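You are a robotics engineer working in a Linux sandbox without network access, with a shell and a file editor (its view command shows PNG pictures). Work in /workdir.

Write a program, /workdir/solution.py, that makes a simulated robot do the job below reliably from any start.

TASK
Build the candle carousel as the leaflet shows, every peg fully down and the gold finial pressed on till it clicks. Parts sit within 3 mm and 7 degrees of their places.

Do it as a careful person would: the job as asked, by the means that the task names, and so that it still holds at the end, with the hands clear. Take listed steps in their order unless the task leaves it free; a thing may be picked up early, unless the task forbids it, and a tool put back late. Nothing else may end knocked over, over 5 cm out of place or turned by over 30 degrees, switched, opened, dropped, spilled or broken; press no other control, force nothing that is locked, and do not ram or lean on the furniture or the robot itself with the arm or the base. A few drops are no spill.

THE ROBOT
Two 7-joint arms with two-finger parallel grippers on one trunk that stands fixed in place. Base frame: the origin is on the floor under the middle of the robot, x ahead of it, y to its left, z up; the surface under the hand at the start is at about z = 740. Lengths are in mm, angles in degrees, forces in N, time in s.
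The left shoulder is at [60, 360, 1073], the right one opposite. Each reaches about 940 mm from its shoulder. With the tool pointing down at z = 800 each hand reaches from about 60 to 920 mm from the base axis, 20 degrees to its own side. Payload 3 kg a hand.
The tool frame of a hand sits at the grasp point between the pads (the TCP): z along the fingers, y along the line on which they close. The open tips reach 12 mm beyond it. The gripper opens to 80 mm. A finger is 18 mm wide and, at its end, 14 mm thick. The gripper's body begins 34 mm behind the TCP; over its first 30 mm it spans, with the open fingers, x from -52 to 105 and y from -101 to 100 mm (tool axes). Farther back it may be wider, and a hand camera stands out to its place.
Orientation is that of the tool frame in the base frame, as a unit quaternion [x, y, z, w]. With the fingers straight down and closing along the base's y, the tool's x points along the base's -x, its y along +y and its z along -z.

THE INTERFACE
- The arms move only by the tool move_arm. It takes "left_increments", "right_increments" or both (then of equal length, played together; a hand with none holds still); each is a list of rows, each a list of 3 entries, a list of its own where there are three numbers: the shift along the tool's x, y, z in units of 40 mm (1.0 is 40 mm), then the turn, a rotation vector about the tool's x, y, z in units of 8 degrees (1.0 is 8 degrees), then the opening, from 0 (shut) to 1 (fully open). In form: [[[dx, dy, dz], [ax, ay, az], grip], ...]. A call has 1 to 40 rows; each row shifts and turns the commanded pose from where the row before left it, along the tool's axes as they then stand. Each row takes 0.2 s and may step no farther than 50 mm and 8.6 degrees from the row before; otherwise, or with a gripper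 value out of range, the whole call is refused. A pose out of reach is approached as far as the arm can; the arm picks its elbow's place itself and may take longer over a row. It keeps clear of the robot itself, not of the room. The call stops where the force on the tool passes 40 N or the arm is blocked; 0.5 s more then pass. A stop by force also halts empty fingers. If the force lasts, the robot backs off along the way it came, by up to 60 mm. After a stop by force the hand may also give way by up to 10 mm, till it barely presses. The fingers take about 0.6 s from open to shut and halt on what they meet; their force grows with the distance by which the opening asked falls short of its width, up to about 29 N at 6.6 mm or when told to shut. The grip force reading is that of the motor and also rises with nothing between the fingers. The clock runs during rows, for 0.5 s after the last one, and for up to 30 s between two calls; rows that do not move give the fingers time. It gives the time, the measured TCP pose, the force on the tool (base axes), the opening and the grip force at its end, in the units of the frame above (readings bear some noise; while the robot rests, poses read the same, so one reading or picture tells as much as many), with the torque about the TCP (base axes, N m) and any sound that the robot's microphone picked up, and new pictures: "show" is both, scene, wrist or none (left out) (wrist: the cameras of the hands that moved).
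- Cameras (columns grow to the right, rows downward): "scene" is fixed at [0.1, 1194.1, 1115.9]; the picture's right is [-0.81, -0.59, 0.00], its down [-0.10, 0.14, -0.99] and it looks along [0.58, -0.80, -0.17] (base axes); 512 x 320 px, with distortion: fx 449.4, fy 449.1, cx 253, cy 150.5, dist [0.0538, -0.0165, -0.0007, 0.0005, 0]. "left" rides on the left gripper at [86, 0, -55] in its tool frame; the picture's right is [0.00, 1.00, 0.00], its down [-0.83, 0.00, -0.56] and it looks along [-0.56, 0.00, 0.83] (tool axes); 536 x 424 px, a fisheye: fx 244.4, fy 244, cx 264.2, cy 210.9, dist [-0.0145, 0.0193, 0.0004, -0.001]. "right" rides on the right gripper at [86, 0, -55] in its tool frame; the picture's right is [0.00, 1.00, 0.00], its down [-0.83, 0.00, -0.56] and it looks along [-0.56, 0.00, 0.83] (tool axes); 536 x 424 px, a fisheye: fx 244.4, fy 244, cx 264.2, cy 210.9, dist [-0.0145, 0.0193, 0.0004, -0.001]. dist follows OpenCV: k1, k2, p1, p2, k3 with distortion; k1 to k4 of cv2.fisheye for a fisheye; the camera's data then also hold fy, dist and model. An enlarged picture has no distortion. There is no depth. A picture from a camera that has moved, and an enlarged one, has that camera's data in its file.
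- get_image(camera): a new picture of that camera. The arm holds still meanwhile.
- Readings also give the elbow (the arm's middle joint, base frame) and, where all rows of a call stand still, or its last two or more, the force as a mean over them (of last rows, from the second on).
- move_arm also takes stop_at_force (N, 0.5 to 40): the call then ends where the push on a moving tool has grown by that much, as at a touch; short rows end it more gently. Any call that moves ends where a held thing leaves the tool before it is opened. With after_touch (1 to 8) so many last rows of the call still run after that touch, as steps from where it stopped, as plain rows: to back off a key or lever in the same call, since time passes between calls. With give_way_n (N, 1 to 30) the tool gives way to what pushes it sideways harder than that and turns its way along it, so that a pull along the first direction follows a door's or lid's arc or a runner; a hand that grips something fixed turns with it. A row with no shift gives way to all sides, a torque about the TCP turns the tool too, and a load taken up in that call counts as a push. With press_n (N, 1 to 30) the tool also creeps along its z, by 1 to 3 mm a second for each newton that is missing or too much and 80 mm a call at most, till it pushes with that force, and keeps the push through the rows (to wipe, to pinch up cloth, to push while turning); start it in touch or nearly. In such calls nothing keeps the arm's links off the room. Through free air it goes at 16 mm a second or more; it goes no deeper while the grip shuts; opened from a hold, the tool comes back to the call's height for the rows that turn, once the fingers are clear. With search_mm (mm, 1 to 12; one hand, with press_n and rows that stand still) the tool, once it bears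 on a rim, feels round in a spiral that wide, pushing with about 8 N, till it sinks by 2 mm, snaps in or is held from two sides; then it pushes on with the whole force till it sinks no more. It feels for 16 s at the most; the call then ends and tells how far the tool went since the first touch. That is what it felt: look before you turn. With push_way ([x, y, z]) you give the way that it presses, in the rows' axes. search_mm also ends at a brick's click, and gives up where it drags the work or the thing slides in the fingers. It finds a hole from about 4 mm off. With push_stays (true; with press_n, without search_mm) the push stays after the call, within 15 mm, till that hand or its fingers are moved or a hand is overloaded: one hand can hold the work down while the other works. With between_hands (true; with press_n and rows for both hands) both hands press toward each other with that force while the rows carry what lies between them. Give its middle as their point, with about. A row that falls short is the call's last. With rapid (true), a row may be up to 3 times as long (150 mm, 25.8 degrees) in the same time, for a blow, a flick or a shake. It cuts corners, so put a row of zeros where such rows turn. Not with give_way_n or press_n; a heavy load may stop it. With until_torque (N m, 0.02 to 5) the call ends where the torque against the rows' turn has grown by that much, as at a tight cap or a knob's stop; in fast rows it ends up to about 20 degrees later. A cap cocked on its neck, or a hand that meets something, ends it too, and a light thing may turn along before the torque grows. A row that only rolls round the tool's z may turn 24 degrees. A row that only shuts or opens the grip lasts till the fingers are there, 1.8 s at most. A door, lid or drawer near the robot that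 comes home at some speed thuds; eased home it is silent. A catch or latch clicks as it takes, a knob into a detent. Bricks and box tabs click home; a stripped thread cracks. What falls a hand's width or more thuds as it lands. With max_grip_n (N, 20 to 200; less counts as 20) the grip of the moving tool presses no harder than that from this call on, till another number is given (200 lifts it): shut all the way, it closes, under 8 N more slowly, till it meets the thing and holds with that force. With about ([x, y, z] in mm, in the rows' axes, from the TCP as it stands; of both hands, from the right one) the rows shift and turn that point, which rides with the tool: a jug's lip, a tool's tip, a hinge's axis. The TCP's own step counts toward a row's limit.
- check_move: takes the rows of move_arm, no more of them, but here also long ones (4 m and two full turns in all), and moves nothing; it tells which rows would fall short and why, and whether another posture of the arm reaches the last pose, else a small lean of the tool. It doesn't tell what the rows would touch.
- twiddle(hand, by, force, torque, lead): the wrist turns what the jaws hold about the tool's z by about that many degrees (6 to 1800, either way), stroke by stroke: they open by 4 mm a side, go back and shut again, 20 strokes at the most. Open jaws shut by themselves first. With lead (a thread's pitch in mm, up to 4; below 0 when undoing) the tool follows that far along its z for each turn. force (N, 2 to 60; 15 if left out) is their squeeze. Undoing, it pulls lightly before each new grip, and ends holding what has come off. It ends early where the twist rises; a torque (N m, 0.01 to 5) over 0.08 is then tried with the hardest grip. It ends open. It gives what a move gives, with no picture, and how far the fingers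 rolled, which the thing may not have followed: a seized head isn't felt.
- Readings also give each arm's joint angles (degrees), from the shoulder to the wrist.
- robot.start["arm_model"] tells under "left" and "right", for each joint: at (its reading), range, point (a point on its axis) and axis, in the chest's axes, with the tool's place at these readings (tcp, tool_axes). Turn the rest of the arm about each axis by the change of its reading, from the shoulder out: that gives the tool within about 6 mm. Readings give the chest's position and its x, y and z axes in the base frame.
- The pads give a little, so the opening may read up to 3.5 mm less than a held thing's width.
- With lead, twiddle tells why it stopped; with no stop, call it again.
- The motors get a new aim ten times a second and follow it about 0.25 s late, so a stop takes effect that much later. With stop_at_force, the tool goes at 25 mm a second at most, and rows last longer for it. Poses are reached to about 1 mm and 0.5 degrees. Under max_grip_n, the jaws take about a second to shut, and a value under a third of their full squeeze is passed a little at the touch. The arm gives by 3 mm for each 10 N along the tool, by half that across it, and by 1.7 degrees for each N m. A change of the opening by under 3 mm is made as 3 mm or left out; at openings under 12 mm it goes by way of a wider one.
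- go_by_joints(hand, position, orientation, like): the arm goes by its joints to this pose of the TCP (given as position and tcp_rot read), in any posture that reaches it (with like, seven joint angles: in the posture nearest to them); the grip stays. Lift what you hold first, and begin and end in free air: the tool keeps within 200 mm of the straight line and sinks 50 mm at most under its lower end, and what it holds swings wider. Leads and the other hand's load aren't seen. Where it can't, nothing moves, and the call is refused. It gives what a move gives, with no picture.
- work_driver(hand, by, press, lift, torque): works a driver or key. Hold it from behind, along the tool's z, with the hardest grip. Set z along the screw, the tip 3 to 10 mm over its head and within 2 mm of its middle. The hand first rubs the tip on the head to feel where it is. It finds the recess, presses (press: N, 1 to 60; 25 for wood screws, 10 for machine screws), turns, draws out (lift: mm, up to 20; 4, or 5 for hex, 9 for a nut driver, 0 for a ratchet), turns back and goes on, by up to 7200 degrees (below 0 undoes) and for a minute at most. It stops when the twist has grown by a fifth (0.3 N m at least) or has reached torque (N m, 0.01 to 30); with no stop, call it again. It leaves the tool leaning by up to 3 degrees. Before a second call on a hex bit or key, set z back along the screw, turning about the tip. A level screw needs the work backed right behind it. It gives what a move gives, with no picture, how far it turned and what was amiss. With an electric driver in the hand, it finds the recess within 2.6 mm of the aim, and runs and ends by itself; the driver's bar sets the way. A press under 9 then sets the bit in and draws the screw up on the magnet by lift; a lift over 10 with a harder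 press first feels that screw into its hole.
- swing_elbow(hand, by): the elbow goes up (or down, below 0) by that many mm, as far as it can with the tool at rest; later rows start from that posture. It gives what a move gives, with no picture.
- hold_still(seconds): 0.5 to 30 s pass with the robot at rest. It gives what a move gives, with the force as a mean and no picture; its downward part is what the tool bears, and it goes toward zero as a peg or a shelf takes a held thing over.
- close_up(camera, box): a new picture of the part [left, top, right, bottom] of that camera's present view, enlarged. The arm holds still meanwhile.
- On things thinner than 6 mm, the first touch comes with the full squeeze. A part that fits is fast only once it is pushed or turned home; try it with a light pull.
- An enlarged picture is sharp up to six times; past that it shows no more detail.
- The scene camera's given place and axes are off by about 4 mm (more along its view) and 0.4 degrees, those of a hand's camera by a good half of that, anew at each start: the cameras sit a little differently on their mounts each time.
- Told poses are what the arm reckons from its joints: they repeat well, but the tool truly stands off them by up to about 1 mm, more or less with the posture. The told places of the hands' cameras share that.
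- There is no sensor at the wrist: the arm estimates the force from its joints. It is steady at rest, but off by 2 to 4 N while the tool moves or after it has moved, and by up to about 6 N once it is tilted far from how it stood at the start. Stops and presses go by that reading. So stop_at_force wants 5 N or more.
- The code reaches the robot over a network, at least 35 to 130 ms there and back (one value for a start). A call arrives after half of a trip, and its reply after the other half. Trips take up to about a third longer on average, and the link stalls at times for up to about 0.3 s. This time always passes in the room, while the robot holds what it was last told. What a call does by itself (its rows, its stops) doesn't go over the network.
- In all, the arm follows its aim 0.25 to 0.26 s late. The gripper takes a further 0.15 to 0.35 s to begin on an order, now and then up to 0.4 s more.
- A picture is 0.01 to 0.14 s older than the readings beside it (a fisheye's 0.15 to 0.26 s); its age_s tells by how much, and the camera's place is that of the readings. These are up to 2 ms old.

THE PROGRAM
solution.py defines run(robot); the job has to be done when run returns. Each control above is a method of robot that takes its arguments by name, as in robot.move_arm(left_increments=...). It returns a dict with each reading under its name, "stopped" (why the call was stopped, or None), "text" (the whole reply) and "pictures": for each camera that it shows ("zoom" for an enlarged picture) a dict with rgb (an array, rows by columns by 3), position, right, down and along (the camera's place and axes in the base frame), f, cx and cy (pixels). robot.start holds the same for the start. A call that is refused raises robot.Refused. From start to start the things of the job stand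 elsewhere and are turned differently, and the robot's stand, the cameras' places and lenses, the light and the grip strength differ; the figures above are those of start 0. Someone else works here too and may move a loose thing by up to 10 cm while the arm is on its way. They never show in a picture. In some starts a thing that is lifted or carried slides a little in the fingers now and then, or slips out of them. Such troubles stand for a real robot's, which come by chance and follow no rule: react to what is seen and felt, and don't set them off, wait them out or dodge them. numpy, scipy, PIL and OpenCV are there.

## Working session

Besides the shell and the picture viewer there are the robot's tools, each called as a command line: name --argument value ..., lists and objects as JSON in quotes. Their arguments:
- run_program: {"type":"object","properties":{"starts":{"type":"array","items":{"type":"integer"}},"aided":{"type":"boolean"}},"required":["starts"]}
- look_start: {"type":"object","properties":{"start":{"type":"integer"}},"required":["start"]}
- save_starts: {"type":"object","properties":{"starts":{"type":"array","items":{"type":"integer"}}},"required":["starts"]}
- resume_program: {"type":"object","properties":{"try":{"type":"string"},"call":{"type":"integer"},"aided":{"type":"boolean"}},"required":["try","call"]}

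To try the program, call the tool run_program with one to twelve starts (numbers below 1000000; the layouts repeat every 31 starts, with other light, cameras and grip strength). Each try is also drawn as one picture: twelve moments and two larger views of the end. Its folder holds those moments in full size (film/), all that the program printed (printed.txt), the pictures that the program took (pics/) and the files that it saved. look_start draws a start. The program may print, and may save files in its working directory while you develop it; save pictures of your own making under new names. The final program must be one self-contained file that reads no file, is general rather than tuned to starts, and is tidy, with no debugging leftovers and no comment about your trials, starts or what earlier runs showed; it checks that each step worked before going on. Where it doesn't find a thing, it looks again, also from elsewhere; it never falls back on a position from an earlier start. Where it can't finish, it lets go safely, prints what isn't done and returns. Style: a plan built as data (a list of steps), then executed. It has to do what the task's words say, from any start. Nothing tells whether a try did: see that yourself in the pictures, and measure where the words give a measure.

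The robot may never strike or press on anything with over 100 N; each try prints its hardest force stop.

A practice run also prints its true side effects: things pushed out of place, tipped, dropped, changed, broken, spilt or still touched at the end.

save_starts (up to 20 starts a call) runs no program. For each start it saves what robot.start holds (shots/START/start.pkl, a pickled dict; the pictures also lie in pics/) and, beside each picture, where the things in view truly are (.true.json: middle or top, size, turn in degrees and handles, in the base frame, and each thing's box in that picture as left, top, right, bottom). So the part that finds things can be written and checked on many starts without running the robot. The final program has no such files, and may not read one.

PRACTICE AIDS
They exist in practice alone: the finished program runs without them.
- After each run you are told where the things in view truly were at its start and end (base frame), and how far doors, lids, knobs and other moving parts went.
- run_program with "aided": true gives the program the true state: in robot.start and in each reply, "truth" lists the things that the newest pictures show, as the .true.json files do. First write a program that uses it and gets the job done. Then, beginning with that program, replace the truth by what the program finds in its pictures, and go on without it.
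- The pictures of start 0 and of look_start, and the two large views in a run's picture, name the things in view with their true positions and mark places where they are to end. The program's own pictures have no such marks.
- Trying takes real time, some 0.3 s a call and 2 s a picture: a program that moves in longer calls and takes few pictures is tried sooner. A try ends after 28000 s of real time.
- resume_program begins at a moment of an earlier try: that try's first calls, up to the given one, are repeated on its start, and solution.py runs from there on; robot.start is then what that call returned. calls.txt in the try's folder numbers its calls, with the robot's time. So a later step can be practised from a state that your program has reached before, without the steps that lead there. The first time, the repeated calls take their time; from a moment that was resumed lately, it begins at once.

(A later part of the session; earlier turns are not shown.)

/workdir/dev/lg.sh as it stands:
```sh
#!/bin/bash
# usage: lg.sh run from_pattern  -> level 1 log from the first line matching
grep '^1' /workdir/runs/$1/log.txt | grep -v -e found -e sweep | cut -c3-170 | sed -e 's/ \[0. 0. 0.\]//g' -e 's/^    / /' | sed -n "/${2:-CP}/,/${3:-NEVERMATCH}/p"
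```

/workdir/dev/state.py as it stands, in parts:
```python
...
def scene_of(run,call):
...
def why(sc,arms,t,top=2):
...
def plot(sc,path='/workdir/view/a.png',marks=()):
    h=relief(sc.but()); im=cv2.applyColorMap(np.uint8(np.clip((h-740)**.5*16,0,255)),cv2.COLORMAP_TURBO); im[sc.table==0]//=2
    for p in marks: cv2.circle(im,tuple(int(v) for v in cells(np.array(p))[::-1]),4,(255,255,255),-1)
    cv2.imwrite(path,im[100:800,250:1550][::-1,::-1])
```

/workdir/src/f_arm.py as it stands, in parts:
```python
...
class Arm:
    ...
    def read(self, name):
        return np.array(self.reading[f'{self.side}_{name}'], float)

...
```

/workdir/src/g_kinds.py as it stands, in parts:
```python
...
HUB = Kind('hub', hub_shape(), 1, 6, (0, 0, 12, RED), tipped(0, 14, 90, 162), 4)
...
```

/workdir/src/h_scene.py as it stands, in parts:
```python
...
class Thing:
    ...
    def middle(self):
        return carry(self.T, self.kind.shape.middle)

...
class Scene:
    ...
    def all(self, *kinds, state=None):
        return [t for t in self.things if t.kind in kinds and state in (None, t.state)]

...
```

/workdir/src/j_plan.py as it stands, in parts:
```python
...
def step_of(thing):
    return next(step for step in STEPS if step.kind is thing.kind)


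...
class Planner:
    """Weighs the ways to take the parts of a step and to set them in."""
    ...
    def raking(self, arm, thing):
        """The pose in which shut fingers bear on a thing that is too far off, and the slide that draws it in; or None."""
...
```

run_program --starts '[155,158,163,164,169,177,179,183,185]'

```text
start 155: the program ran to its end; ended at 1070 s after 592 calls; force stops 0; side effects: none; picture: runs/032_start155/film.png
truly, at the start (base frame, mm): carousel plinth middle [740.0, 99.0, 756.0], turned -93.0 degrees; carousel turntable middle [892.0, 527.0, 818.0], turned 158.0 degrees; carousel snowman middle [610.0, 325.0, 778.0], turned 141.0 degrees; carousel snowman middle [587.0, 283.0, 770.0], turned 3.0 degrees; carousel snowman middle [886.0, 341.0, 778.0], turned -94.0 degrees; carousel pillar middle [630.0, 490.0, 801.0], turned -90.0 degrees; carousel pillar middle [685.0, 490.0, 801.0], turned -90.0 degrees; carousel pillar middle [740.0, 490.0, 801.0], turned -90.0 degrees; carousel canopy middle [767.0, 348.0, 760.0], turned -90.0 degrees; vane hub middle [878.0, -264.0, 764.0], turned 133.0 degrees; carousel vane middle [609.0, -180.0, 763.0], turned -82.0 degrees; carousel vane middle [658.0, -173.0, 763.0], turned -82.0 degrees; carousel vane middle [708.0, -166.0, 763.0], turned -82.0 degrees; carousel vane middle [742.0, -350.0, 751.0], turned -23.0 degrees; carousel vane middle [807.0, -152.0, 763.0], turned -82.0 degrees; carousel vane middle [857.0, -145.0, 763.0], turned -82.0 degrees
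truly, at the end (base frame, mm): carousel plinth middle [661.0, 38.0, 756.0], turned -93.0 degrees; carousel turntable middle [661.0, 39.0, 818.0], turned 28.0 degrees; carousel snowman middle [674.0, 12.0, 793.0], turned -144.0 degrees; carousel snowman middle [631.0, 40.0, 793.0], turned -92.0 degrees; carousel snowman middle [677.0, 64.0, 793.0], turned -178.0 degrees; carousel pillar middle [629.0, 99.0, 800.0], turned -120.0 degrees; carousel pillar middle [624.0, -19.0, 800.0], turned -126.0 degrees; carousel pillar middle [729.0, 35.0, 800.0], turned -119.0 degrees; carousel canopy middle [678.0, 38.0, 844.0], turned -93.0 degrees; vane hub middle [661.0, 39.0, 885.0], turned -93.0 degrees; carousel vane middle [657.0, -29.0, 893.0], turned -93.0 degrees; carousel vane middle [664.0, 107.0, 892.0], turned 87.0 degrees; carousel vane middle [603.0, 75.0, 892.0], turned 147.0 degrees; carousel vane middle [721.0, 70.0, 893.0], turned 27.0 degrees; carousel vane middle [600.0, 7.0, 892.0], turned -153.0 degrees; carousel vane middle [718.0, 2.0, 893.0], turned -33.0 degrees
The carousel is built.
built 19 real 2704 MB 428

start 158: the program ran to its end; ended at 1025 s after 604 calls; force stops 0; side effects: none; picture: runs/032_start158/film.png
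truly, at the start (base frame, mm): carousel plinth middle [764.0, 139.0, 756.0], turned -85.0 degrees; carousel turntable middle [821.0, 549.0, 818.0], turned -113.0 degrees; carousel snowman middle [589.0, 441.0, 770.0], turned 3.0 degrees; carousel snowman middle [585.0, 572.0, 770.0], turned -47.0 degrees; carousel snowman middle [863.0, 344.0, 778.0], turned -64.0 degrees; carousel pillar middle [630.0, 540.0, 801.0], turned -90.0 degrees; carousel pillar middle [685.0, 540.0, 801.0], turned -90.0 degrees; carousel pillar middle [740.0, 540.0, 801.0], turned -90.0 degrees; carousel canopy middle [767.0, 398.0, 760.0], turned -90.0 degrees; vane hub middle [828.0, -250.0, 764.0], turned 20.0 degrees; carousel vane middle [620.0, -99.0, 763.0], turned -90.0 degrees; carousel vane middle [670.0, -99.0, 763.0], turned -90.0 degrees; carousel vane middle [720.0, -99.0, 763.0], turned -90.0 degrees; carousel vane middle [770.0, -99.0, 763.0], turned -90.0 degrees; carousel vane middle [820.0, -99.0, 763.0], turned -90.0 degrees; carousel vane middle [870.0, -99.0, 763.0], turned -90.0 degrees
truly, at the end (base frame, mm): carousel plinth middle [639.0, 100.0, 756.0], turned -84.0 degrees; carousel turntable middle [639.0, 101.0, 818.0], turned 156.0 degrees; carousel snowman middle [657.0, 76.0, 793.0], turned -153.0 degrees; carousel snowman middle [651.0, 128.0, 793.0], turned -72.0 degrees; carousel snowman middle [609.0, 97.0, 793.0], turned -156.0 degrees; carousel pillar middle [599.0, 155.0, 800.0], turned -83.0 degrees; carousel pillar middle [612.0, 38.0, 800.0], turned -130.0 degrees; carousel pillar middle [707.0, 108.0, 800.0], turned -95.0 degrees; carousel canopy middle [656.0, 102.0, 844.0], turned -84.0 degrees; vane hub middle [639.0, 100.0, 885.0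], turned 36.0 degrees; carousel vane middle [632.0, 168.0, 893.0], turned 96.0 degrees; carousel vane middle [694.0, 141.0, 893.0], turned 36.0 degrees; carousel vane middle [577.0, 128.0, 893.0], turned 156.0 degrees; carousel vane middle [584.0, 60.0, 892.0], turned -144.0 degrees; carousel vane middle [647.0, 32.0, 892.0], turned -84.0 degrees; carousel vane middle [702.0, 73.0, 892.0], turned -24.0 degrees
a hub is not where it was.
The carousel is built.
built 19 real 2624 MB 427

start 163: the program ran to its end; ended at 1048 s after 585 calls; force stops 0; side effects: none; picture: runs/032_start163/film.png
truly, at the start (base frame, mm): carousel plinth middle [662.0, 110.0, 756.0], turned -14.0 degrees; carousel turntable middle [806.0, 558.0, 807.0], turned -63.0 degrees; carousel snowman middle [595.0, 448.0, 778.0], turned -18.0 degrees; carousel snowman middle [536.0, 267.0, 770.0], turned 61.0 degrees; carousel snowman middle [535.0, 334.0, 770.0], turned 175.0 degrees; carousel pillar middle [580.0, 490.0, 801.0], turned -90.0 degrees; carousel pillar middle [635.0, 490.0, 801.0], turned -90.0 degrees; carousel pillar middle [690.0, 490.0, 801.0], turned -90.0 degrees; carousel canopy middle [717.0, 348.0, 760.0], turned -90.0 degrees; vane hub middle [818.0, -232.0, 764.0], turned -27.0 degrees; carousel vane middle [553.0, -132.0, 763.0], turned -84.0 degrees; carousel vane middle [603.0, -127.0, 763.0], turned -84.0 degrees; carousel vane middle [652.0, -121.0, 763.0], turned -84.0 degrees; carousel vane middle [702.0, -116.0, 763.0], turned -84.0 degrees; carousel vane middle [752.0, -111.0, 763.0], turned -84.0 degrees; carousel vane middle [802.0, -105.0, 763.0], turned -84.0 degrees
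truly, at the end (base frame, mm): carousel plinth middle [622.0, 85.0, 756.0], turned -14.0 degrees; carousel turntable middle [623.0, 85.0, 818.0], turned 105.0 degrees; carousel snowman middle [602.0, 106.0, 793.0], turned -114.0 degrees; carousel snowman middle [652.0, 92.0, 793.0], turned 15.0 degrees; carousel snowman middle [615.0, 56.0, 793.0], turned 176.0 degrees; carousel pillar middle [557.0, 66.0, 800.0], turned 129.0 degrees; carousel pillar middle [639.0, 151.0, 800.0], turned -128.0 degrees; carousel pillar middle [671.0, 38.0, 800.0], turned -158.0 degrees; carousel canopy middle [635.0, 72.0, 844.0], turned -134.0 degrees; vane hub middle [623.0, 84.0, 885.0], turned -15.0 degrees; carousel vane middle [575.0, 36.0, 892.0], turned -135.0 degrees; carousel vane middle [671.0, 133.0, 893.0], turned 45.0 degrees; carousel vane middle [641.0, 19.0, 892.0], turned -75.0 degrees; carousel vane middle [557.0, 101.0, 893.0], turned 165.0 degrees; carousel vane middle [689.0, 67.0, 892.0], turned -15.0 degrees; carousel vane middle [605.0, 150.0, 893.0], turned 105.0 degrees
there is no way to take a finial.
The carousel is built.
built 19 real 2585 MB 414

start 164: the program ran to its end; ended at 1043 s after 580 calls; force stops 1, the hardest at 40 N; side effects: none; picture: runs/032_start164/film.png
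truly, at the start (base frame, mm): carousel plinth middle [599.0, 68.0, 756.0], turned -140.0 degrees; carousel turntable middle [730.0, 415.0, 819.0], turned -90.0 degrees; carousel snowman middle [764.0, 275.0, 778.0], turned 151.0 degrees; carousel snowman middle [542.0, 393.0, 778.0], turned -121.0 degrees; carousel snowman middle [488.0, 462.0, 770.0], turned -102.0 degrees; carousel pillar middle [530.0, 440.0, 801.0], turned -90.0 degrees; carousel pillar middle [585.0, 440.0, 801.0], turned -90.0 degrees; carousel pillar middle [640.0, 440.0, 801.0], turned -90.0 degrees; carousel canopy middle [667.0, 298.0, 760.0], turned -90.0 degrees; vane hub middle [785.0, -277.0, 764.0], turned -175.0 degrees; carousel vane middle [497.0, -217.0, 756.0], turned -76.0 degrees; carousel vane middle [569.0, -157.0, 763.0], turned -94.0 degrees; carousel vane middle [657.0, -191.0, 754.0], turned -86.0 degrees; carousel vane middle [726.0, -371.0, 750.0], turned -53.0 degrees; carousel vane middle [719.0, -167.0, 763.0], turned -94.0 degrees; carousel vane middle [769.0, -171.0, 763.0], turned -94.0 degrees
truly, at the end (base frame, mm): carousel plinth middle [599.0, 68.0, 756.0], turned -140.0 degrees; carousel turntable middle [599.0, 68.0, 818.0], turned -139.0 degrees; carousel snowman middle [628.0, 74.0, 793.0], turned 102.0 degrees; carousel snowman middle [590.0, 40.0, 793.0], turned -58.0 degrees; carousel snowman middle [580.0, 91.0, 793.0], turned -77.0 degrees; carousel pillar middle [532.0, 57.0, 800.0], turned 150.0 degrees; carousel pillar middle [643.0, 16.0, 800.0], turned -139.0 degrees; carousel pillar middle [623.0, 132.0, 800.0], turned -128.0 degrees; carousel canopy middle [610.0, 55.0, 844.0], turned -140.0 degrees; vane hub middle [599.0, 68.0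, 885.0], turned -20.0 degrees; carousel vane middle [611.0, 1.0, 892.0], turned -80.0 degrees; carousel vane middle [663.0, 45.0, 892.0], turned -20.0 degrees; carousel vane middle [587.0, 136.0, 893.0], turned 100.0 degrees; carousel vane middle [547.0, 24.0, 892.0], turned -140.0 degrees; carousel vane middle [535.0, 91.0, 893.0], turned 160.0 degrees; carousel vane middle [651.0, 112.0, 892.0], turned 40.0 degrees
a part slipped out of the right hand.
The carousel is built.
built 19 real 2653 MB 428

start 169: the program ran to its end; ended at 1219 s after 712 calls; force stops 0; side effects: none; picture: runs/032_start169/film.png
truly, at the start (base frame, mm): carousel plinth middle [660.0, 92.0, 756.0], turned 122.0 degrees; carousel turntable middle [730.0, 465.0, 819.0], turned -90.0 degrees; carousel snowman middle [557.0, 273.0, 778.0], turned -177.0 degrees; carousel snowman middle [520.0, 540.0, 770.0], turned -163.0 degrees; carousel snowman middle [790.0, 287.0, 778.0], turned -91.0 degrees; carousel pillar middle [530.0, 490.0, 801.0], turned -90.0 degrees; carousel pillar middle [585.0, 490.0, 801.0], turned -90.0 degrees; carousel pillar middle [640.0, 490.0, 801.0], turned -90.0 degrees; carousel canopy middle [667.0, 348.0, 760.0], turned -90.0 degrees; vane hub middle [806.0, -317.0, 763.0], turned 114.0 degrees; carousel vane middle [492.0, -136.0, 750.0], turned -83.0 degrees; carousel vane middle [567.0, -170.0, 763.0], turned -88.0 degrees; carousel vane middle [617.0, -168.0, 763.0], turned -88.0 degrees; carousel vane middle [687.0, -336.0, 750.0], turned -96.0 degrees; carousel vane middle [717.0, -166.0, 763.0], turned -88.0 degrees; carousel vane middle [767.0, -164.0, 763.0], turned -88.0 degrees
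truly, at the end (base frame, mm): carousel plinth middle [592.0, 128.0, 756.0], turned 122.0 degrees; carousel turntable middle [592.0, 128.0, 818.0], turned -119.0 degrees; carousel snowman middle [566.0, 143.0, 793.0], turned 153.0 degrees; carousel snowman middle [593.0, 98.0, 793.0], turned 15.0 degrees; carousel snowman middle [618.0, 144.0, 793.0], turned -172.0 degrees; carousel pillar middle [534.0, 92.0, 800.0], turned 169.0 degrees; carousel pillar middle [590.0, 196.0, 800.0], turned -115.0 degrees; carousel pillar middle [652.0, 96.0, 800.0], turned -122.0 degrees; carousel canopy middle [608.0, 120.0, 844.0], turned -119.0 degrees; vane hub middle [592.0, 128.0, 885.0], turned -118.0 degrees; carousel vane middle [560.0, 68.0, 893.0], turned -118.0 degrees; carousel vane middle [625.0, 188.0, 892.0], turned 62.0 degrees; carousel vane middle [524.0, 127.0, 892.0], turned -178.0 degrees; carousel vane middle [661.0, 130.0, 892.0], turned 2.0 degrees; carousel vane middle [557.0, 187.0, 892.0], turned 122.0 degrees; carousel vane middle [628.0, 70.0, 893.0], turned -58.0 degrees
the plinth is not where it was.
the hub is not where it was.
the hub is not where it was.
the hub is not where it was.
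the hub is not where it was.
the hub is not where it was.
The carousel is built.
built 19 real 3346 MB 426

start 177: the program ran to its end; ended at 1079 s after 602 calls; force stops 0; side effects: none; picture: runs/032_start177/film.png
truly, at the start (base frame, mm): carousel plinth middle [729.0, 84.0, 756.0], turned -71.0 degrees; carousel turntable middle [886.0, 540.0, 818.0], turned 105.0 degrees; carousel snowman middle [876.0, 396.0, 778.0], turned -68.0 degrees; carousel snowman middle [600.0, 365.0, 778.0], turned -40.0 degrees; carousel snowman middle [614.0, 470.0, 778.0], turned 32.0 degrees; carousel pillar middle [631.0, 511.0, 801.0], turned -89.0 degrees; carousel pillar middle [686.0, 512.0, 801.0], turned -89.0 degrees; carousel pillar middle [741.0, 513.0, 801.0], turned -89.0 degrees; carousel canopy middle [771.0, 372.0, 760.0], turned -89.0 degrees; vane hub middle [838.0, -323.0, 764.0], turned -41.0 degrees; carousel vane middle [602.0, -169.0, 750.0], turned -30.0 degrees; carousel vane middle [645.0, -333.0, 752.0], turned -13.0 degrees; carousel vane middle [716.0, -140.0, 763.0], turned -91.0 degrees; carousel vane middle [766.0, -141.0, 763.0], turned -91.0 degrees; carousel vane middle [816.0, -143.0, 763.0], turned -91.0 degrees; carousel vane middle [866.0, -144.0, 763.0], turned -91.0 degrees
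truly, at the end (base frame, mm): carousel plinth middle [644.0, 59.0, 756.0], turned -71.0 degrees; carousel turntable middle [644.0, 59.0, 818.0], turned -73.0 degrees; carousel snowman middle [650.0, 88.0, 793.0], turned -134.0 degrees; carousel snowman middle [615.0, 50.0, 793.0], turned -94.0 degrees; carousel snowman middle [666.0, 38.0, 793.0], turned 18.0 degrees; carousel pillar middle [592.0, 104.0, 800.0], turned -72.0 degrees; carousel pillar middle [630.0, -8.0, 800.0], turned -114.0 degrees; carousel pillar middle [708.0, 81.0, 800.0], turned 16.0 degrees; carousel canopy middle [660.0, 64.0, 844.0], turned -71.0 degrees; vane hub middle [644.0, 58.0, 885.0], turned 109.0 degrees; carousel vane middle [621.0, 123.0, 893.0], turned 109.0 degrees; carousel vane middle [711.0, 45.0, 893.0], turned -11.0 degrees; carousel vane middle [577.0, 72.0, 892.0], turned 169.0 degrees; carousel vane middle [688.0, 110.0, 893.0], turned 49.0 degrees; carousel vane middle [666.0, -6.0, 892.0], turned -71.0 degrees; carousel vane middle [599.0, 7.0, 892.0], turned -131.0 degrees
a vane is not where it was.
The carousel is built.
built 19 real 2882 MB 430

start 179: the program ran to its end; ended at 1038 s after 593 calls; force stops 0; side effects: none; picture: runs/032_start179/film.png
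truly, at the start (base frame, mm): carousel plinth middle [744.0, 139.0, 756.0], turned 139.0 degrees; carousel turntable middle [862.0, 553.0, 818.0], turned -6.0 degrees; carousel snowman middle [588.0, 482.0, 778.0], turned -39.0 degrees; carousel snowman middle [660.0, 399.0, 778.0], turned 175.0 degrees; carousel snowman middle [665.0, 588.0, 770.0], turned 3.0 degrees; carousel pillar middle [620.0, 532.0, 801.0], turned -90.0 degrees; carousel pillar middle [675.0, 532.0, 801.0], turned -90.0 degrees; carousel pillar middle [730.0, 532.0, 801.0], turned -90.0 degrees; carousel canopy middle [758.0, 390.0, 760.0], turned -90.0 degrees; vane hub middle [661.0, -288.0, 764.0], turned 120.0 degrees; carousel vane middle [792.0, -296.0, 750.0], turned -55.0 degrees; carousel vane middle [665.0, -106.0, 763.0], turned -90.0 degrees; carousel vane middle [715.0, -107.0, 763.0], turned -90.0 degrees; carousel vane middle [765.0, -107.0, 763.0], turned -90.0 degrees; carousel vane middle [815.0, -107.0, 763.0], turned -90.0 degrees; carousel vane middle [865.0, -108.0, 763.0], turned -90.0 degrees
truly, at the end (base frame, mm): carousel plinth middle [639.0, 84.0, 756.0], turned 140.0 degrees; carousel turntable middle [639.0, 84.0, 818.0], turned -100.0 degrees; carousel snowman middle [609.0, 89.0, 793.0], turned -57.0 degrees; carousel snowman middle [658.0, 107.0, 793.0], turned -177.0 degrees; carousel snowman middle [649.0, 56.0, 793.0], turned -158.0 degrees; carousel pillar middle [616.0, 148.0, 800.0], turned -107.0 degrees; carousel pillar middle [595.0, 32.0, 800.0], turned -135.0 degrees; carousel pillar middle [706.0, 72.0, 800.0], turned 46.0 degrees; carousel canopy middle [656.0, 81.0, 844.0], turned -100.0 degrees; vane hub middle [639.0, 84.0, 885.0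], turned 139.0 degrees; carousel vane middle [652.0, 151.0, 892.0], turned 79.0 degrees; carousel vane middle [574.0, 62.0, 893.0], turned -161.0 degrees; carousel vane middle [626.0, 17.0, 893.0], turned -101.0 degrees; carousel vane middle [587.0, 129.0, 892.0], turned 139.0 degrees; carousel vane middle [691.0, 40.0, 892.0], turned -41.0 degrees; carousel vane middle [703.0, 107.0, 892.0], turned 19.0 degrees
The carousel is built.
built 19 real 2629 MB 461

start 183: the program ran to its end; ended at 1098 s after 629 calls; force stops 0; side effects: none; picture: runs/032_start183/film.png
truly, at the start (base frame, mm): carousel plinth middle [749.0, 18.0, 756.0], turned 164.0 degrees; carousel turntable middle [942.0, 450.0, 818.0], turned 77.0 degrees; carousel snowman middle [646.0, 229.0, 778.0], turned -80.0 degrees; carousel snowman middle [720.0, 276.0, 778.0], turned -116.0 degrees; carousel snowman middle [658.0, 378.0, 778.0], turned -106.0 degrees; carousel pillar middle [687.0, 438.0, 801.0], turned -93.0 degrees; carousel pillar middle [741.0, 435.0, 801.0], turned -93.0 degrees; carousel pillar middle [796.0, 433.0, 801.0], turned -93.0 degrees; carousel canopy middle [817.0, 289.0, 760.0], turned -93.0 degrees; vane hub middle [938.0, -357.0, 764.0], turned 1.0 degrees; carousel vane middle [670.0, -199.0, 763.0], turned -90.0 degrees; carousel vane middle [720.0, -199.0, 763.0], turned -90.0 degrees; carousel vane middle [770.0, -199.0, 763.0], turned -90.0 degrees; carousel vane middle [820.0, -199.0, 763.0], turned -90.0 degrees; carousel vane middle [870.0, -199.0, 763.0], turned -90.0 degrees; carousel vane middle [920.0, -199.0, 763.0], turned -90.0 degrees
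truly, at the end (base frame, mm): carousel plinth middle [684.0, 4.0, 756.0], turned 164.0 degrees; carousel turntable middle [684.0, 4.0, 818.0], turned -75.0 degrees; carousel snowman middle [705.0, -17.0, 793.0], turned -37.0 degrees; carousel snowman middle [655.0, -4.0, 793.0], turned 37.0 degrees; carousel snowman middle [692.0, 33.0, 793.0], turned 163.0 degrees; carousel pillar middle [750.0, 21.0, 800.0], turned -85.0 degrees; carousel pillar middle [637.0, 53.0, 800.0], turned 36.0 degrees; carousel pillar middle [665.0, -61.0, 800.0], turned -123.0 degrees; carousel canopy middle [672.0, 16.0, 844.0], turned 44.0 degrees; vane hub middle [934.0, -355.0, 764.0], turned 2.0 degrees; carousel vane middle [671.0, -200.0, 762.0], turned -90.0 degrees; carousel vane middle [721.0, -200.0, 762.0], turned -90.0 degrees; carousel vane middle [771.0, -200.0, 762.0], turned -90.0 degrees; carousel vane middle [821.0, -200.0, 762.0], turned -90.0 degrees; carousel vane middle [871.0, -200.0, 762.0], turned -90.0 degrees; carousel vane middle [921.0, -200.0, 762.0], turned -90.0 degrees
1 x hub could not be set in.
Not done: set in 1 x hub; set in 1 x finial; set in 6 x vane; look the carousel over; turn the vanes as the leaflet shows.
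built 11 real 2540 MB 367

start 185: the program ran to its end; ended at 941 s after 532 calls; force stops 0; side effects: none; picture: runs/032_start185/film.png
truly, at the start (base frame, mm): carousel plinth middle [657.0, -4.0, 756.0], turned -33.0 degrees; carousel turntable middle [773.0, 351.0, 819.0], turned -88.0 degrees; carousel snowman middle [553.0, 314.0, 778.0], turned -9.0 degrees; carousel snowman middle [589.0, 438.0, 770.0], turned -39.0 degrees; carousel snowman middle [554.0, 199.0, 778.0], turned 70.0 degrees; carousel pillar middle [572.0, 369.0, 801.0], turned -88.0 degrees; carousel pillar middle [627.0, 371.0, 801.0], turned -88.0 degrees; carousel pillar middle [682.0, 373.0, 801.0], turned -88.0 degrees; carousel canopy middle [714.0, 232.0, 760.0], turned -88.0 degrees; vane hub middle [797.0, -392.0, 764.0], turned -80.0 degrees; carousel vane middle [571.0, -240.0, 763.0], turned -102.0 degrees; carousel vane middle [620.0, -250.0, 763.0], turned -102.0 degrees; carousel vane middle [669.0, -260.0, 763.0], turned -102.0 degrees; carousel vane middle [718.0, -270.0, 763.0], turned -102.0 degrees; carousel vane middle [767.0, -280.0, 763.0], turned -102.0 degrees; carousel vane middle [816.0, -290.0, 763.0], turned -102.0 degrees
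truly, at the end (base frame, mm): carousel plinth middle [657.0, -4.0, 756.0], turned -33.0 degrees; carousel turntable middle [657.0, -4.0, 818.0], turned -152.0 degrees; carousel snowman middle [641.0, -29.0, 793.0], turned -34.0 degrees; carousel snowman middle [687.0, -5.0, 793.0], turned -91.0 degrees; carousel snowman middle [643.0, 23.0, 793.0], turned 51.0 degrees; carousel pillar middle [589.0, 0.0, 800.0], turned 149.0 degrees; carousel pillar middle [695.0, 53.0, 800.0], turned -104.0 degrees; carousel pillar middle [688.0, -65.0, 800.0], turned 12.0 degrees; carousel canopy middle [665.0, -19.0, 844.0], turned -153.0 degrees; vane hub middle [657.0, -4.0, 885.0], turned 86.0 degrees; carousel vane middle [596.0, -34.0, 892.0], turned -154.0 degrees; carousel vane middle [714.0, -42.0, 892.0], turned -34.0 degrees; carousel vane middle [601.0, 34.0, 893.0], turned 146.0 degrees; carousel vane middle [662.0, 64.0, 893.0], turned 86.0 degrees; carousel vane middle [719.0, 26.0, 892.0], turned 26.0 degrees; carousel vane middle [653.0, -72.0, 892.0], turned -94.0 degrees
The carousel is built.
built 19 real 2360 MB 335
```

```bash
cd /workdir; dev/lg.sh 032_start183 "fetch \['hub" | head -60; echo; echo ==== 163; dev/lg.sh 032_start163 "fetch \['finial" "fetch \['vane" | head -60
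```

```text
CP 325 fetch ['hub']  real 1240 MB (367, 168)
 review hub 0.90 [ 938.4 -358.2  746.7] [ -0.1  -0.2 -59. ]
 review hub 0.90 [ 938.1 -358.4  747. ] [ -0.2  -0.  -58.9]
CP 336 rake ['hub']  real 1281 MB (367, 189)
CP 342 fetch ['hub']  real 1313 MB (367, 189)
 review hub 0.89 [ 938.5 -358.4  746.5] [ -0.1  -0.2 -59. ]
 review hub 0.89 [ 937.8 -358.3  747.2] [ -0.2  -0.  -59. ]
CP 351 rake ['hub']  real 1340 MB (367, 189)
CP 357 fetch ['hub']  real 1370 MB (367, 189)
 review hub 0.88 [ 938.5 -358.4  747.2] [ -0.2   0.  -58.9]
 review hub 0.88 [ 938.8 -358.4  746.7] [ -0.1   0.  -58.9]
CP 366 rake ['hub']  real 1392 MB (367, 189)
CP 372 fetch ['hub']  real 1429 MB (367, 189)
 review hub 0.90 [ 939.5 -358.2  746.9] [ -0.2  -0.  -59. ]
 review hub 0.90 [ 939.6 -357.9  747. ] [ -0.2  -0.  -59. ]
CP 381 rake ['hub']  real 1460 MB (367, 189)
CP 387 fetch ['hub']  real 1503 MB (367, 189)
 review hub 0.90 [ 940.1 -358.1  747.4] [ -0.3   0.1 -59. ]
 review hub 0.89 [ 940.5 -358.   747.1] [ -0.3   0.  -59. ]
CP 396 rake ['hub']  real 1537 MB (367, 189)
CP 402 fetch ['hub']  real 1568 MB (367, 189)
 review hub 0.89 [ 940.6 -357.8  747. ] [ -0.2   0.1 -59.2]
 review hub 0.90 [ 940.9 -358.   746.9] [ -0.2  -0.1 -59.2]
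CP 411 rake ['hub']  real 1593 MB (367, 189)
CP 417 fetch ['hub']  real 1634 MB (367, 189)
 review hub 0.86 [ 939.5 -357.3  746.9] [ -0.   -0.2 -59.1]
 review hub 0.88 [ 939.8 -357.4  747.3] [ -0.2   0.  -59.1]
CP 426 rake ['hub']  real 1670 MB (367, 189)
CP 432 fetch ['hub']  real 1705 MB (367, 189)
 review hub 0.89 [ 940.  -357.3  747.1] [ -0.2  -0.1 -58.7]
 review hub 0.89 [ 940.3 -357.2  746.9] [ -0.2  -0.1 -58.7]
CP 441 rake ['hub']  real 1730 MB (367, 189)
CP 447 fetch ['hub']  real 1759 MB (367, 189)
 review hub 0.90 [ 939.6 -357.1  747.3] [ -0.2   0.1 -58.7]
 review hub 0.90 [ 939.8 -357.2  747. ] [ -0.2   0.  -58.7]
CP 456 rake ['hub']  real 1790 MB (367, 189)
CP 462 fetch ['hub']  real 1816 MB (367, 189)
 review hub 0.91 [ 938.5 -357.3  747. ] [ -0.2   0.  -58.7]
 review hub 0.89 [ 938.6 -357.5  747. ] [ -0.3   0.1 -58.7]
CP 471 rake ['hub']  real 1840 MB (367, 189)
CP 477 fetch ['hub']  real 1861 MB (367, 189)
 review hub 0.90 [ 938.8 -357.2  746.9] [ -0.2   0.  -58.8]
 review hub 0.90 [ 939.2 -357.5  746.8] [ -0.1  -0.1 -58.8]
CP 486 rake ['hub']  real 1890 MB (367, 189)
CP 492 fetch ['hub']  real 1922 MB (367, 189)
 review hub 0.89 [ 938.1 -356.8  746.9] [ -0.2  -0.  -58.8]
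 review hub 0.91 [ 938.1 -357.   747.1] [ -0.2  -0.  -58.7]
CP 501 rake ['hub']  real 1954 MB (367, 189)
CP 507 fetch ['hub']  real 1981 MB (367, 189)
 review hub 0.90 [ 938.1 -356.8  747.2] [ -0.2   0.1 -58.7]
 review hub 0.90 [ 938.1 -357.   747.3] [ -0.3   0.1 -58.7]
CP 516 rake ['hub']  real 2006 MB (367, 189)
CP 522 fetch ['hub']  real 2035 MB (367, 189)
 review hub 0.88 [ 937.1 -357.4  747.5] [ -0.4   0.4 -58.7]
 review hub 0.91 [ 937.6 -357.4  747.3] [ -0.3   0.1 -58.6]
CP 531 rake ['hub']  real 2065 MB (367, 193)
CP 537 fetch ['hub']  real 2099 MB (367, 193)
 review hub 0.89 [ 936.9 -356.7  746.9] [ -0.1   0.  -58.8]
 review hub 0.91 [ 937.2 -356.6  746.9] [ -0.1  -0.1 -58.8]
CP 546 rake ['hub']  real 2130 MB (367, 193)

==== 163
CP 362 fetch ['finial']  real 1472 MB (414, 209)
 review finial 0.78 [ 720.4 -318.6  747.5] [ 103.1    0.9 -104.9]
 review finial 0.79 [ 720.4 -318.6  746.9] [ 102.9   -0.  -104.1]
CP 371 rake ['finial']  real 1503 MB (414, 209)
 TROUBLE there is no way to take a finial 0.00
CP 371 fetch ['finial']  real 1503 MB (414, 209)
 review finial 0.79 [ 720.4 -318.6  747.2] [ 103.     0.5 -104.6]
 review finial 0.78 [ 720.2 -318.6  748.2] [ 101.8   -3.2 -101.5]
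CP 379 take  right finial at [ 703. -326.  750.] tilt 11 twist 30 w21 firm False [ 7.93  0.   30.52] real 1526 MB (414, 250)
 grip w20.0 finial 0.57 [  0.4 -15.    2.7] [-35.1  -2.    1.2]
CP 387 lay_down  [ 730. -341.  749.] z [-0.   -0.99  0.1 ] real 1555 MB (414, 250)
CP 392 fetch ['finial']  real 1580 MB (414, 209)
 review finial 0.80 [ 727.9 -341.8  747.9] [ 61.3 -70.2  76.9]
CP 397 take  right finial at [ 728. -361.  750.] tilt 39 twist 0 w21 firm True [-7.41  0.   26.41] real 1607 MB (414, 250)
 grip w19.4 finial 0.68 [-0.1  0.1  0.2] [0.2 0.3 0.2]
CP 404 set_in ['finial'] [623.  84. 893.] tilt 45 blind 0.0 real 1633 MB (414, 250)
 grip w19.4 finial 0.47 [ 0.2 -0.   0. ] [-0.  -0.2  0. ]
 base hub 0.79 [ 0.1  0.9 -0.6] [ 0.2  0.  -0.1]
 down 0.0 0.0  finial 1.27 [ 0.3 -0.1 -0. ]
 seated finial 0.75 [ 0.3 -0.3  1.6] [-0.8 -0.2 -0. ]
CP 415 press ['finial', 'finial']  real 1697 MB (414, 250)
  #419 t730.2 r n19 [618.5  86.1 947. ] F[-0.3  0.2  3.5] w0.0 q[ 20  38  24  85 -18  59 -56] {'stop_at_force': 26} stopped in row 18 (right hand): the force on the too
 pressed snap finial -0.88
CP 421 fetch ['vane']  real 1738 MB (414, 209)
```

```bash
cd /workdir; echo ==== 169; dev/lg.sh 032_start169 | grep -B8 -A6 "TROUBLE" | cut -c1-150 | head -150; echo === 164;  dev/lg.sh 032_start164 | grep -B8 -A12 "TROUBLE" | cut -c1-150; echo === 177;  dev/lg.sh 032_start177 | grep -B8 -A12 "TROUBLE" | cut -c1-150
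```

```text
==== 169
 correct left tray 0.41 [644.6 399.9 741. ] [-1.   0.2  0.2]
 correct plinth 0.66 [659.2  91.9 739.5] [ -0.    0.3 -27.7]
CP 46 draw_near   real 274 MB (301, 249)
CP 46 shove ['plinth', 'plinth']  real 274 MB (301, 249)
 base plinth 0.01 [-0.2 -0.3  0.2] [ 0.   0.  -0.5]
CP 53 scan   real 303 MB (414, 332)
 correct plinth 0.01 [662.7  98.8 739.1] [  0.3   0.2 -29.8]
 correct plinth 0.71 [630.6 156.7 739.3] [ -0.1   0.1 -28.4]
 TROUBLE the plinth is not where it was 0.00
CP 69 draw_near   real 345 MB (414, 248)
CP 69 shove ['plinth', 'plinth']  real 345 MB (414, 248)
 base plinth 0.67 [ 0.8  0.2 -0.8] [-0.  -0.2 -0.2]
 base plinth 0.59 [ 0.3  0.5 -0.3] [-0.  -0.   0.2]
CP 84 fetch ['turntable']  real 396 MB (414, 248)
 review turntable 0.75 [729.6 464.9 747.6] [0.  0.  0.1]
--
CP 543 take  right vane at [ 766. -167.  765.] tilt 27 twist 0 w9 firm True [23.75  0.   11.85] real 2444 MB (414, 279)
 grip w8.3 vane 0.58 [ 0.3 -0.5 -0.4] [-2.  -1.3  0.2]
CP 550 set_in ['vane'] [601. 111. 892.] tilt 23 blind 4.0 real 2469 MB (414, 238)
 grip w8.3 vane 0.57 [ 0.   0.1 -0.1] [ 0.4 -0.  -0.1]
 base hub 0.12 [0.7 0.6 0.3] [-0.3  0.3 -0. ]
CP 555 scan   real 2502 MB (414, 238)
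 correct plinth 0.22 [592.3 126.7 738.8] [ -0.   -0.  -27.9]
 correct plinth 0.21 [592.5 126.1 739.8] [-0.1 -0.  28.7]
 TROUBLE the hub is not where it was 0.00
CP 570 set_in ['vane'] [601. 111. 892.] tilt 23 blind 4.0 real 2585 MB (414, 349)
 grip w8.3 vane 0.59 [ 0.1 -0.1 -0. ] [-0.2 -0.   0.1]
 base hub 0.12 [0.7 0.5 0.3] [-0.2  0.3  0. ]
CP 575 scan   real 2618 MB (414, 238)
 correct plinth 0.20 [592.4 127.5 739.2] [  0.    0.  -28.3]
 correct plinth 0.19 [592.3 127.7 740.2] [ -0.2   0.1 -28.5]
 TROUBLE the hub is not where it was 0.00
CP 590 set_in ['vane'] [601. 111. 892.] tilt 23 blind 4.0 real 2700 MB (414, 349)
 grip w8.3 vane 0.59 [ 0.  -0.  -0.1] [-0.1 -0.   0. ]
 base hub 0.10 [0.7 0.6 0.3] [-0.3  0.3  0. ]
CP 595 scan   real 2725 MB (414, 349)
 correct plinth 0.16 [592.8 126.8 738.6] [ -0.1   0.1 -30.3]
 correct plinth 0.16 [592.8 127.2 740. ] [ 0.1 -0.1 30. ]
 TROUBLE the hub is not where it was 0.00
CP 610 set_in ['vane'] [601. 111. 892.] tilt 23 blind 4.0 real 2790 MB (414, 225)
 grip w8.3 vane 0.57 [ 0. -0. -0.] [-0.1 -0.   0. ]
 base hub 0.11 [0.7 0.5 0.2] [-0.2  0.3  0. ]
CP 615 scan   real 2815 MB (414, 238)
 correct plinth 0.32 [592.4 126.4 738.6] [  0.    0.1 -28.7]
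 TROUBLE the hub is not where it was 0.00
CP 630 set_in ['vane'] [602. 110. 892.] tilt 23 blind 4.0 real 2889 MB (414, 342)
 grip w8.3 vane 0.58 [ 0.1  0.1 -0. ] [ 0. -0. -0.]
 base hub 0.03 [0.1 0.8 0.5] [-0.4  0.   0. ]
CP 635 scan   real 2920 MB (414, 342)
 correct plinth 0.17 [592.1 126.7 738.6] [  0.1   0.  -29.9]
 correct plinth 0.17 [592.1 126.9 739.3] [ 0.1 -0.1 17.6]
 TROUBLE the hub is not where it was 0.00
CP 650 lay_down  [ 589. -256.  770.] z [-0.45 -0.28  0.85] real 3000 MB (414, 344)
CP 656 fetch ['vane']  real 3052 MB (414, 344)
 reach    right hand would fall short: row 10, 11, 12, 13, 14, 15, 16, 17, 18 (row 10: joint 5, 6 at its end (1 is at the shoulder); short by 22.0 mm 
CP 657 unwind   real 3054 MB (414, 344)
  #659 t1116.0 r n0 [ 620.6 -540.1 1139.7] F[-0.3 -0.2 -0.2] w23.2 q[-21   5   3 102   0  73 -18]    JOINTS
 review vane 0.75 [ 588.8 -255.1  760.3] [-22.6 -29.4 133.7]
=== 164
 base plinth 0.40 [ 0.  -1.  -0.2] [-0.   0.1  0.3]
 down 0.0 0.0  canopy -0.37 [ 0.3 -0.4 -0. ]
 seated canopy 0.73 [ 0.1 -0.  -0.1] [ 0.   0.  -0.2]
CP 314 fetch ['hub']  real 1302 MB (317, 234)
 review hub 0.93 [ 785.2 -276.8  747.7] [ 0.1 -0.   5.1]
CP 321 take  right hub at [ 785. -277.  759.] tilt 0 twist 0 w56 firm True [-0.  0. 17.] real 1330 MB (317, 275)
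 grip w44.7 hub 0.03 [ 0. -0. -0.] [-0.2 -0.1  0.5]
CP 328 lay_down  [ 727. -280.  755.] z [0.24 0.   0.97] real 1355 MB (317, 234)
 TROUBLE a part slipped out of the right hand 0.00
CP 330 look_for   real 1365 MB (317, 234)
CP 330 scan   real 1365 MB (317, 234)
 correct right tray 0.53 [ 640.5 -223.3  739.2] [-0.2  0.2 -4.2]
CP 344 fetch ['hub']  real 1396 MB (317, 221)
 review hub 0.92 [ 798.4 -274.9  745.4] [ 7.4  9.6 68.1]
CP 349 take  right hub at [ 801. -275.  757.] tilt 4 twist 0 w56 firm True [-0.37 -0.37 16.93] real 1426 MB (317, 269)
 grip w56.4 hub 0.87 [-0.1  0.1  0.3] [0.4 0.1 0.3]
CP 356 set_in ['hub'] [599.  68. 870.] tilt 15 blind 0.0 real 1450 MB (317, 228)
 grip w56.4 hub 0.80 [-0. -0.  0.] [-0. -0.  0.]
 base plinth 0.50 [0.2 1.4 0.1] [ 0.   0.  -0.3]
 down 0.0 0.0  hub -1.05 [-0.5 -1.1 -0. ]
 seated hub 0.84 [-0.1 -0.3 -1.2] [ 0.2 -0.  -0. ]
=== 177
 over? vane -0.09 [ 558.7 -144.8  752.2] [-23.   10.  -28.6]
CP 486 take  right vane at [ 606. -170.  753.] tilt 34 twist 22 w9 firm True [14.    0.    9.73] real 2175 MB (391, 243)
 grip w8.5 vane 0.66 [0.7 0.  0.9] [ 0.5 -4.5 -0.1]
CP 493 lay_down   real 2202 MB (391, 243)
CP 498 fetch ['vane']  real 2237 MB (391, 201)
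 review vane 0.12 [ 812.8 -300.7  759.8] [ 19.2 -35.4  91.3]
 again vane 0.12 [ 812.8 -300.7  759.8] [ 19.2 -35.4  91.3]
 over? vane 0.01 [ 814.3 -306.7  762.2] [-110.7 -113.4  -65.9]
 TROUBLE a vane is not where it was 0.00
CP 503 look_for   real 2296 MB (391, 201)
CP 503 scan   real 2296 MB (391, 201)
 correct right tray 0.53 [ 738.2 -202.8  740.2] [-0.3  0.7 -1.3]
CP 517 fetch ['vane']  real 2390 MB (391, 170)
 review vane 0.79 [ 808.9 -291.8  760.8] [-34.1 -17.9  80.7]
 again vane 0.80 [ 809.  -291.9  760.6] [-34.4 -18.4  80.7]
 over? vane -0.07 [ 809.  -291.9  760.6] [-34.3 -18.3  80.8]
CP 522 take  right vane at [ 815. -239.  757.] tilt 15 twist 22 w9 firm True [23.  0. 13.] real 2451 MB (391, 211)
 grip w8.2 vane 0.62 [-0.7 -0.   3.1] [-0.  -0.2  0.2]
CP 529 set_in ['vane'] [638.  76. 893.] tilt 0 blind 0.0 real 2485 MB (391, 218)
 grip w8.2 vane 0.65 [0.1 0.  0.3] [-0.6  0.2 -0.2]
 base hub 0.62 [-0.2 -0.2  0.2] [-0.1  2.5 -0.1]
```

```bash
cd /workdir; sed -n '/CP 336 rake/,/CP 372/p' runs/032_start183/log.txt | grep -v picture | cut -c1-220 | head -50; cat > /tmp/t183.py <<'E'
exec(open('/workdir/dev/state.py').read())
sc,arms=scene_of('032_start183',336)
t=sc.all(HUB)[0]
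why(sc,arms,t,4)
pl=Planner(sc,arms,step_of(t))
print(pl.raking(arms[1],t))
for th in sc.things: print(th.kind.name, th.middle.round(), th.state)
plot(sc)
E
python /tmp/t183.py; cat dev/show.py
```

```text
1 CP 336 rake ['hub']  real 1281 MB (367, 189)
2   #338 t553.5 r n27 [ 922.5 -354.6  800.7] F[1.1 3.  1. ] w0.0 q[  8  75  -8  48 -47  37 -94]   
2   #339 t556.7 r n30 [ 922.5 -353.9  786.4] F[-0.2  3.7  2.9] w0.0 q[  8  77  -8  45 -47  37 -94] {'stop_at_force': 6} stopped in row 13 (right hand): the force on the tool change 
3      t: 556.7 | left_position: [618.4, 540.8, 1138.6] | left_tcp_rot: [-0.001, 1.0, -0.003, -0.001] | left_ft_force: [0.0, -0.8, 0.1] | left_torque: [0.11, -0.1, -0.25] | left_width: 34.3 | left_grip_force: 0.0 | left_
2   #340 t558.0 r n21 [ 922.4 -354.1  786.4] F[0.1 4.1 3.1] w0.0 q[  8  77  -8  45 -47  37 -94] {'stop_at_force': 6} stopped in row 4 (right hand): the force on the tool changed 
3      t: 558.0 | left_position: [618.5, 540.8, 1138.6] | left_tcp_rot: [-0.001, 1.0, -0.003, -0.001] | left_ft_force: [-0.4, -0.9, 0.2] | left_torque: [0.12, -0.16, -0.25] | left_width: 34.3 | left_grip_force: 0.0 | lef
2   #341 t560.2 r n8 [ 922.5 -354.1  786.3] F[0.1 4.6 6.9] w0.0  {'press_n': 7}  
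2   #342 t562.2 r n7 [ 901.9 -334.8  811.5] F[2.2 1.8 1.3] w0.0    
1 CP 342 fetch ['hub']  real 1313 MB (367, 189)
2   #344 t569.0 r n27 [ 909.6 -396.2  882.5] F[ 0.5  3.5 -0.2] w80.1 q[-3 59  0 62  2 34 -4]   
2   #346 t570.6 r n5 [ 909.5 -358.8  882. ] F[-0.4  2.6  0.2] w80.1    
1     review hub 0.89 [ 938.5 -358.4  746.5] [ -0.1  -0.2 -59. ]
2   #348 t573.3 r n5 [ 909.2 -396.4  883.1] F[-0.3  2.4  0.8] w80.1    
2   #350 t575.0 r n5 [ 909.5 -358.4  883.2] F[-0.6  3.   1. ] w80.1    
1     review hub 0.89 [ 937.8 -358.3  747.2] [ -0.2  -0.  -59. ]
1 CP 351 rake ['hub']  real 1340 MB (367, 189)
2   #353 t580.4 r n13 [ 921.  -359.9  800.6] F[-0.5  3.3  3. ] w0.0    
2   #354 t583.8 r n30 [ 922.2 -361.   786.6] F[0.  2.6 2.7] w0.0 q[-10  77  18  46   3  33 -42] {'stop_at_force': 6} stopped in row 14 (right hand): the force on the tool change 
3      t: 583.8 | left_position: [618.5, 540.7, 1138.7] | left_tcp_rot: [-0.001, 1.0, -0.003, -0.001] | left_ft_force: [-0.5, -1.2, -0.8] | left_torque: [0.27, -0.24, -0.2] | left_width: 34.3 | left_grip_force: 0.1 | lef
2   #355 t585.4 r n21 [ 921.4 -360.3  786.6] F[-0.3  3.4  2.6] w0.0 q[-10  77  18  47   3  33 -42] {'stop_at_force': 6} stopped in row 5 (right hand): the force on the tool changed 
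3      t: 585.4 | left_position: [618.5, 540.7, 1138.7] | left_tcp_rot: [-0.001, 1.0, -0.003, -0.001] | left_ft_force: [-0.7, -0.6, -0.5] | left_torque: [0.19, -0.27, -0.2] | left_width: 34.3 | left_grip_force: 0.1 | lef
2   #356 t587.5 r n8 [ 921.4 -360.1  786.5] F[-2.8  4.4  8.4] w0.0  {'press_n': 7}  
2   #357 t589.6 r n7 [ 903.6 -370.2  817.6] F[0.5 3.1 0.6] w0.0    
1 CP 357 fetch ['hub']  real 1370 MB (367, 189)
2   #359 t593.6 r n13 [ 908.4 -395.9  881.4] F[-0.5  2.5  1.9] w80.1    
2   #361 t595.2 r n5 [ 908.5 -357.8  881.6] F[0.3 3.1 1.3] w80.1    
1     review hub 0.88 [ 938.5 -358.4  747.2] [ -0.2   0.  -58.9]
2   #363 t598.0 r n5 [ 909.8 -395.9  882.6] F[0.4 3.4 1.2] w80.1    
2   #365 t599.6 r n5 [ 909.6 -357.8  883.2] F[0.4 1.6 2.4] w80.1    
1     review hub 0.88 [ 938.8 -358.4  746.7] [ -0.1   0.  -58.9]
1 CP 366 rake ['hub']  real 1392 MB (367, 189)
2   #368 t604.7 r n13 [ 921.  -357.5  800.2] F[0.6 3.1 0.8] w0.0    
2   #369 t607.7 r n30 [ 922.3 -357.2  787.4] F[1.5 2.4 2.8] w0.0 q[ 11  77 -19  47  -1  33  41] {'stop_at_force': 6} stopped in row 12 (right hand): the force on the tool change 
3      t: 607.7 | left_position: [618.4, 540.7, 1138.8] | left_tcp_rot: [-0.001, 1.0, -0.003, -0.001] | left_ft_force: [0.4, 1.2, -0.1] | left_torque: [-0.13, -0.23, -0.23] | left_width: 34.3 | left_grip_force: 0.1 | lef
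2   #370 t609.3 r n21 [ 922.2 -357.2  786.6] F[0.5 3.3 1.4] w0.0 q[ 11  77 -20  48  -1  32  42] {'stop_at_force': 6} stopped in row 5 (right hand): the force on the tool changed 
3      t: 609.3 | left_position: [618.4, 540.7, 1138.8] | left_tcp_rot: [-0.001, 1.0, -0.003, -0.001] | left_ft_force: [0.3, 1.1, -0.1] | left_torque: [-0.11, -0.25, -0.28] | left_width: 34.3 | left_grip_force: 0.1 | lef
2   #371 t611.4 r n8 [ 921.9 -356.9  786.3] F[-0.9  3.8  6.6] w0.0  {'press_n': 7}  
2   #372 t613.4 r n7 [ 903.8 -347.6  815.6] F[ 1.3  2.9 -0.2] w0.0    
1 CP 372 fetch ['hub']  real 1429 MB (367, 189)
hub [ 938.09 -358.39  758.72] low 747.0 z [0. 0. 1.] x [ 0.52 -0.86  0.  ]
 fine 216 closed,open,body,approach,arm [  0   0 124 150] 7 fingers&body 0 all 0
     [-4.35 -4.24 -2.3  11.07] 3.3 [ 1.22  0.71 16.41] [ 0.61  0.36 -0.71] 56 [ -9. -28.  12.] [ 924. -334.  749.]
     [-6.   -6.01 -0.89  9.53] 2.1 [ 1.22  0.71 16.41] [ 0.62 -0.34 -0.71] 56 [-9. 37. 12.] [ 921. -391.  749.]
     [ -5.36  -5.3  -18.17  -6.97] 1.8 [ 1.5   0.87 16.  ] [ 0.76 -0.42 -0.5 ] 56 [-52.  15. -41.] [ 876. -341.  739.]
     [ -3.71  -3.49 -19.47  -8.49] 1.8 [ 1.5   0.87 16.  ] [ 0.74  0.45 -0.5 ] 56 [-52.  -5. -41.] [ 881. -387.  739.]
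 rough 216 closed,open,body,approach,arm [  0   0 186 209] 14 fingers&body 0 all 0
     [-4.35 -4.25 -2.32 11.07] 3.1 [ 3.82  2.21 16.41] [ 0.61  0.36 -0.71] 56 [ -9. -28.  12.] [ 922. -336.  749.]
     [-4.48 -4.36 -2.32 10.95] 3.0 [ 6.42  3.71 16.41] [ 0.61  0.36 -0.71] 56 [ -9. -28.  12.] [ 919. -337.  749.]
     [-4.71 -4.37 -2.32 10.94] 2.8 [ 9.02  5.21 16.41] [ 0.61  0.36 -0.71] 56 [-9. 28. 10.] [ 944. -387.  750.]
     [-5.72 -5.72 15.68 13.32] 2.7 [ 7.    0.   16.73] [ 0.5   0.01 -0.87] 56 [-9. 33. 12.] [ 930. -392.  749.]
(array([[   0.5 ,   -0.71,    0.5 ,  922.14],
       [  -0.5 ,   -0.71,   -0.5 , -354.52],
       [   0.71,   -0.  ,   -0.71,  785.93],
       [   0.  ,    0.  ,    0.  ,    1.  ]]), array([[1., 0., 0., 0.],
       [0., 1., 0., 0.],
       [0., 0., 1., 0.],
       [0., 0., 0., 1.]]))
leaflet [1058.   40.  872.] loose
right tray [ 791. -258.  748.] loose
left tray [794. 349. 746.] loose
plinth [685.   4. 750.] loose
hub [ 938. -358.  759.] loose
finial [ 792. -412.  749.] loose
candle [705.  75. 787.] built
candle [737. -49. 787.] built
candle [613. -14. 787.] built
vane [ 869. -205.  765.] loose
vane [ 819. -205.  765.] loose
vane [ 769. -205.  765.] loose
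vane [ 670. -205.  766.] loose
vane [ 919. -205.  765.] loose
vane [ 720. -205.  766.] loose
turntable [685.   4. 775.] built
pillar [667. -61. 799.] built
pillar [638.  53. 799.] built
pillar [751.  21. 799.] built
canopy [685.   4. 843.] built
snowman [706. -17. 795.] built
snowman [693.  33. 795.] built
snowman [656.  -4. 795.] built
# usage: show.py run_dir cols scale plain|model n1 n2 ...   -> view/a.png
exec(open('/workdir/dev/data.py').read())
KN={k.name:k for k in FITTINGS+PARTS}
def load_view(run,n):
    pic,T,hand,tool,side,st=pickle.load(open(f'/workdir/runs/{run}/v{n}.pkl','rb'))
    v=View(pic,T,hand,tool); v.side=side; v.st=st
    v.things=[Thing(KN[n],T,s) for n,T,s,b in st['things']]
    for m,o,l,g in st['arms']:
        if l is not None and tool is not None and (m is st['arms'][side=='right'][0]): v.things[l].T=tool@inv(g['held'])
    return v
def draw3(v,things,scale=1.):
    im=cv2.resize(bgr(v),None,fx=scale,fy=scale,interpolation=cv2.INTER_AREA if scale<1 else cv2.INTER_CUBIC)
    for t in things:
        rows=edges_in(v,t.kind.shape,t.T,solids_of([o for o in things if o is not t],t.middle))
        for q in ((v.project(rows[:,:3])+.5)*scale-.5).round().astype(int): im[q[1],q[0]]=(0,255,0) if t.kind is not TURNTABLE else (255,0,255)
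    return im
if __name__=='__main__':
    run,cols,scale,mode=sys.argv[1:5]; ims=[]
    for n in sys.argv[5:]:
        v=load_view(run,n); ims.append(draw3(v,v.things if mode=='model' else [],float(scale)))
    grid(ims,int(cols),labels=sys.argv[5:])
```

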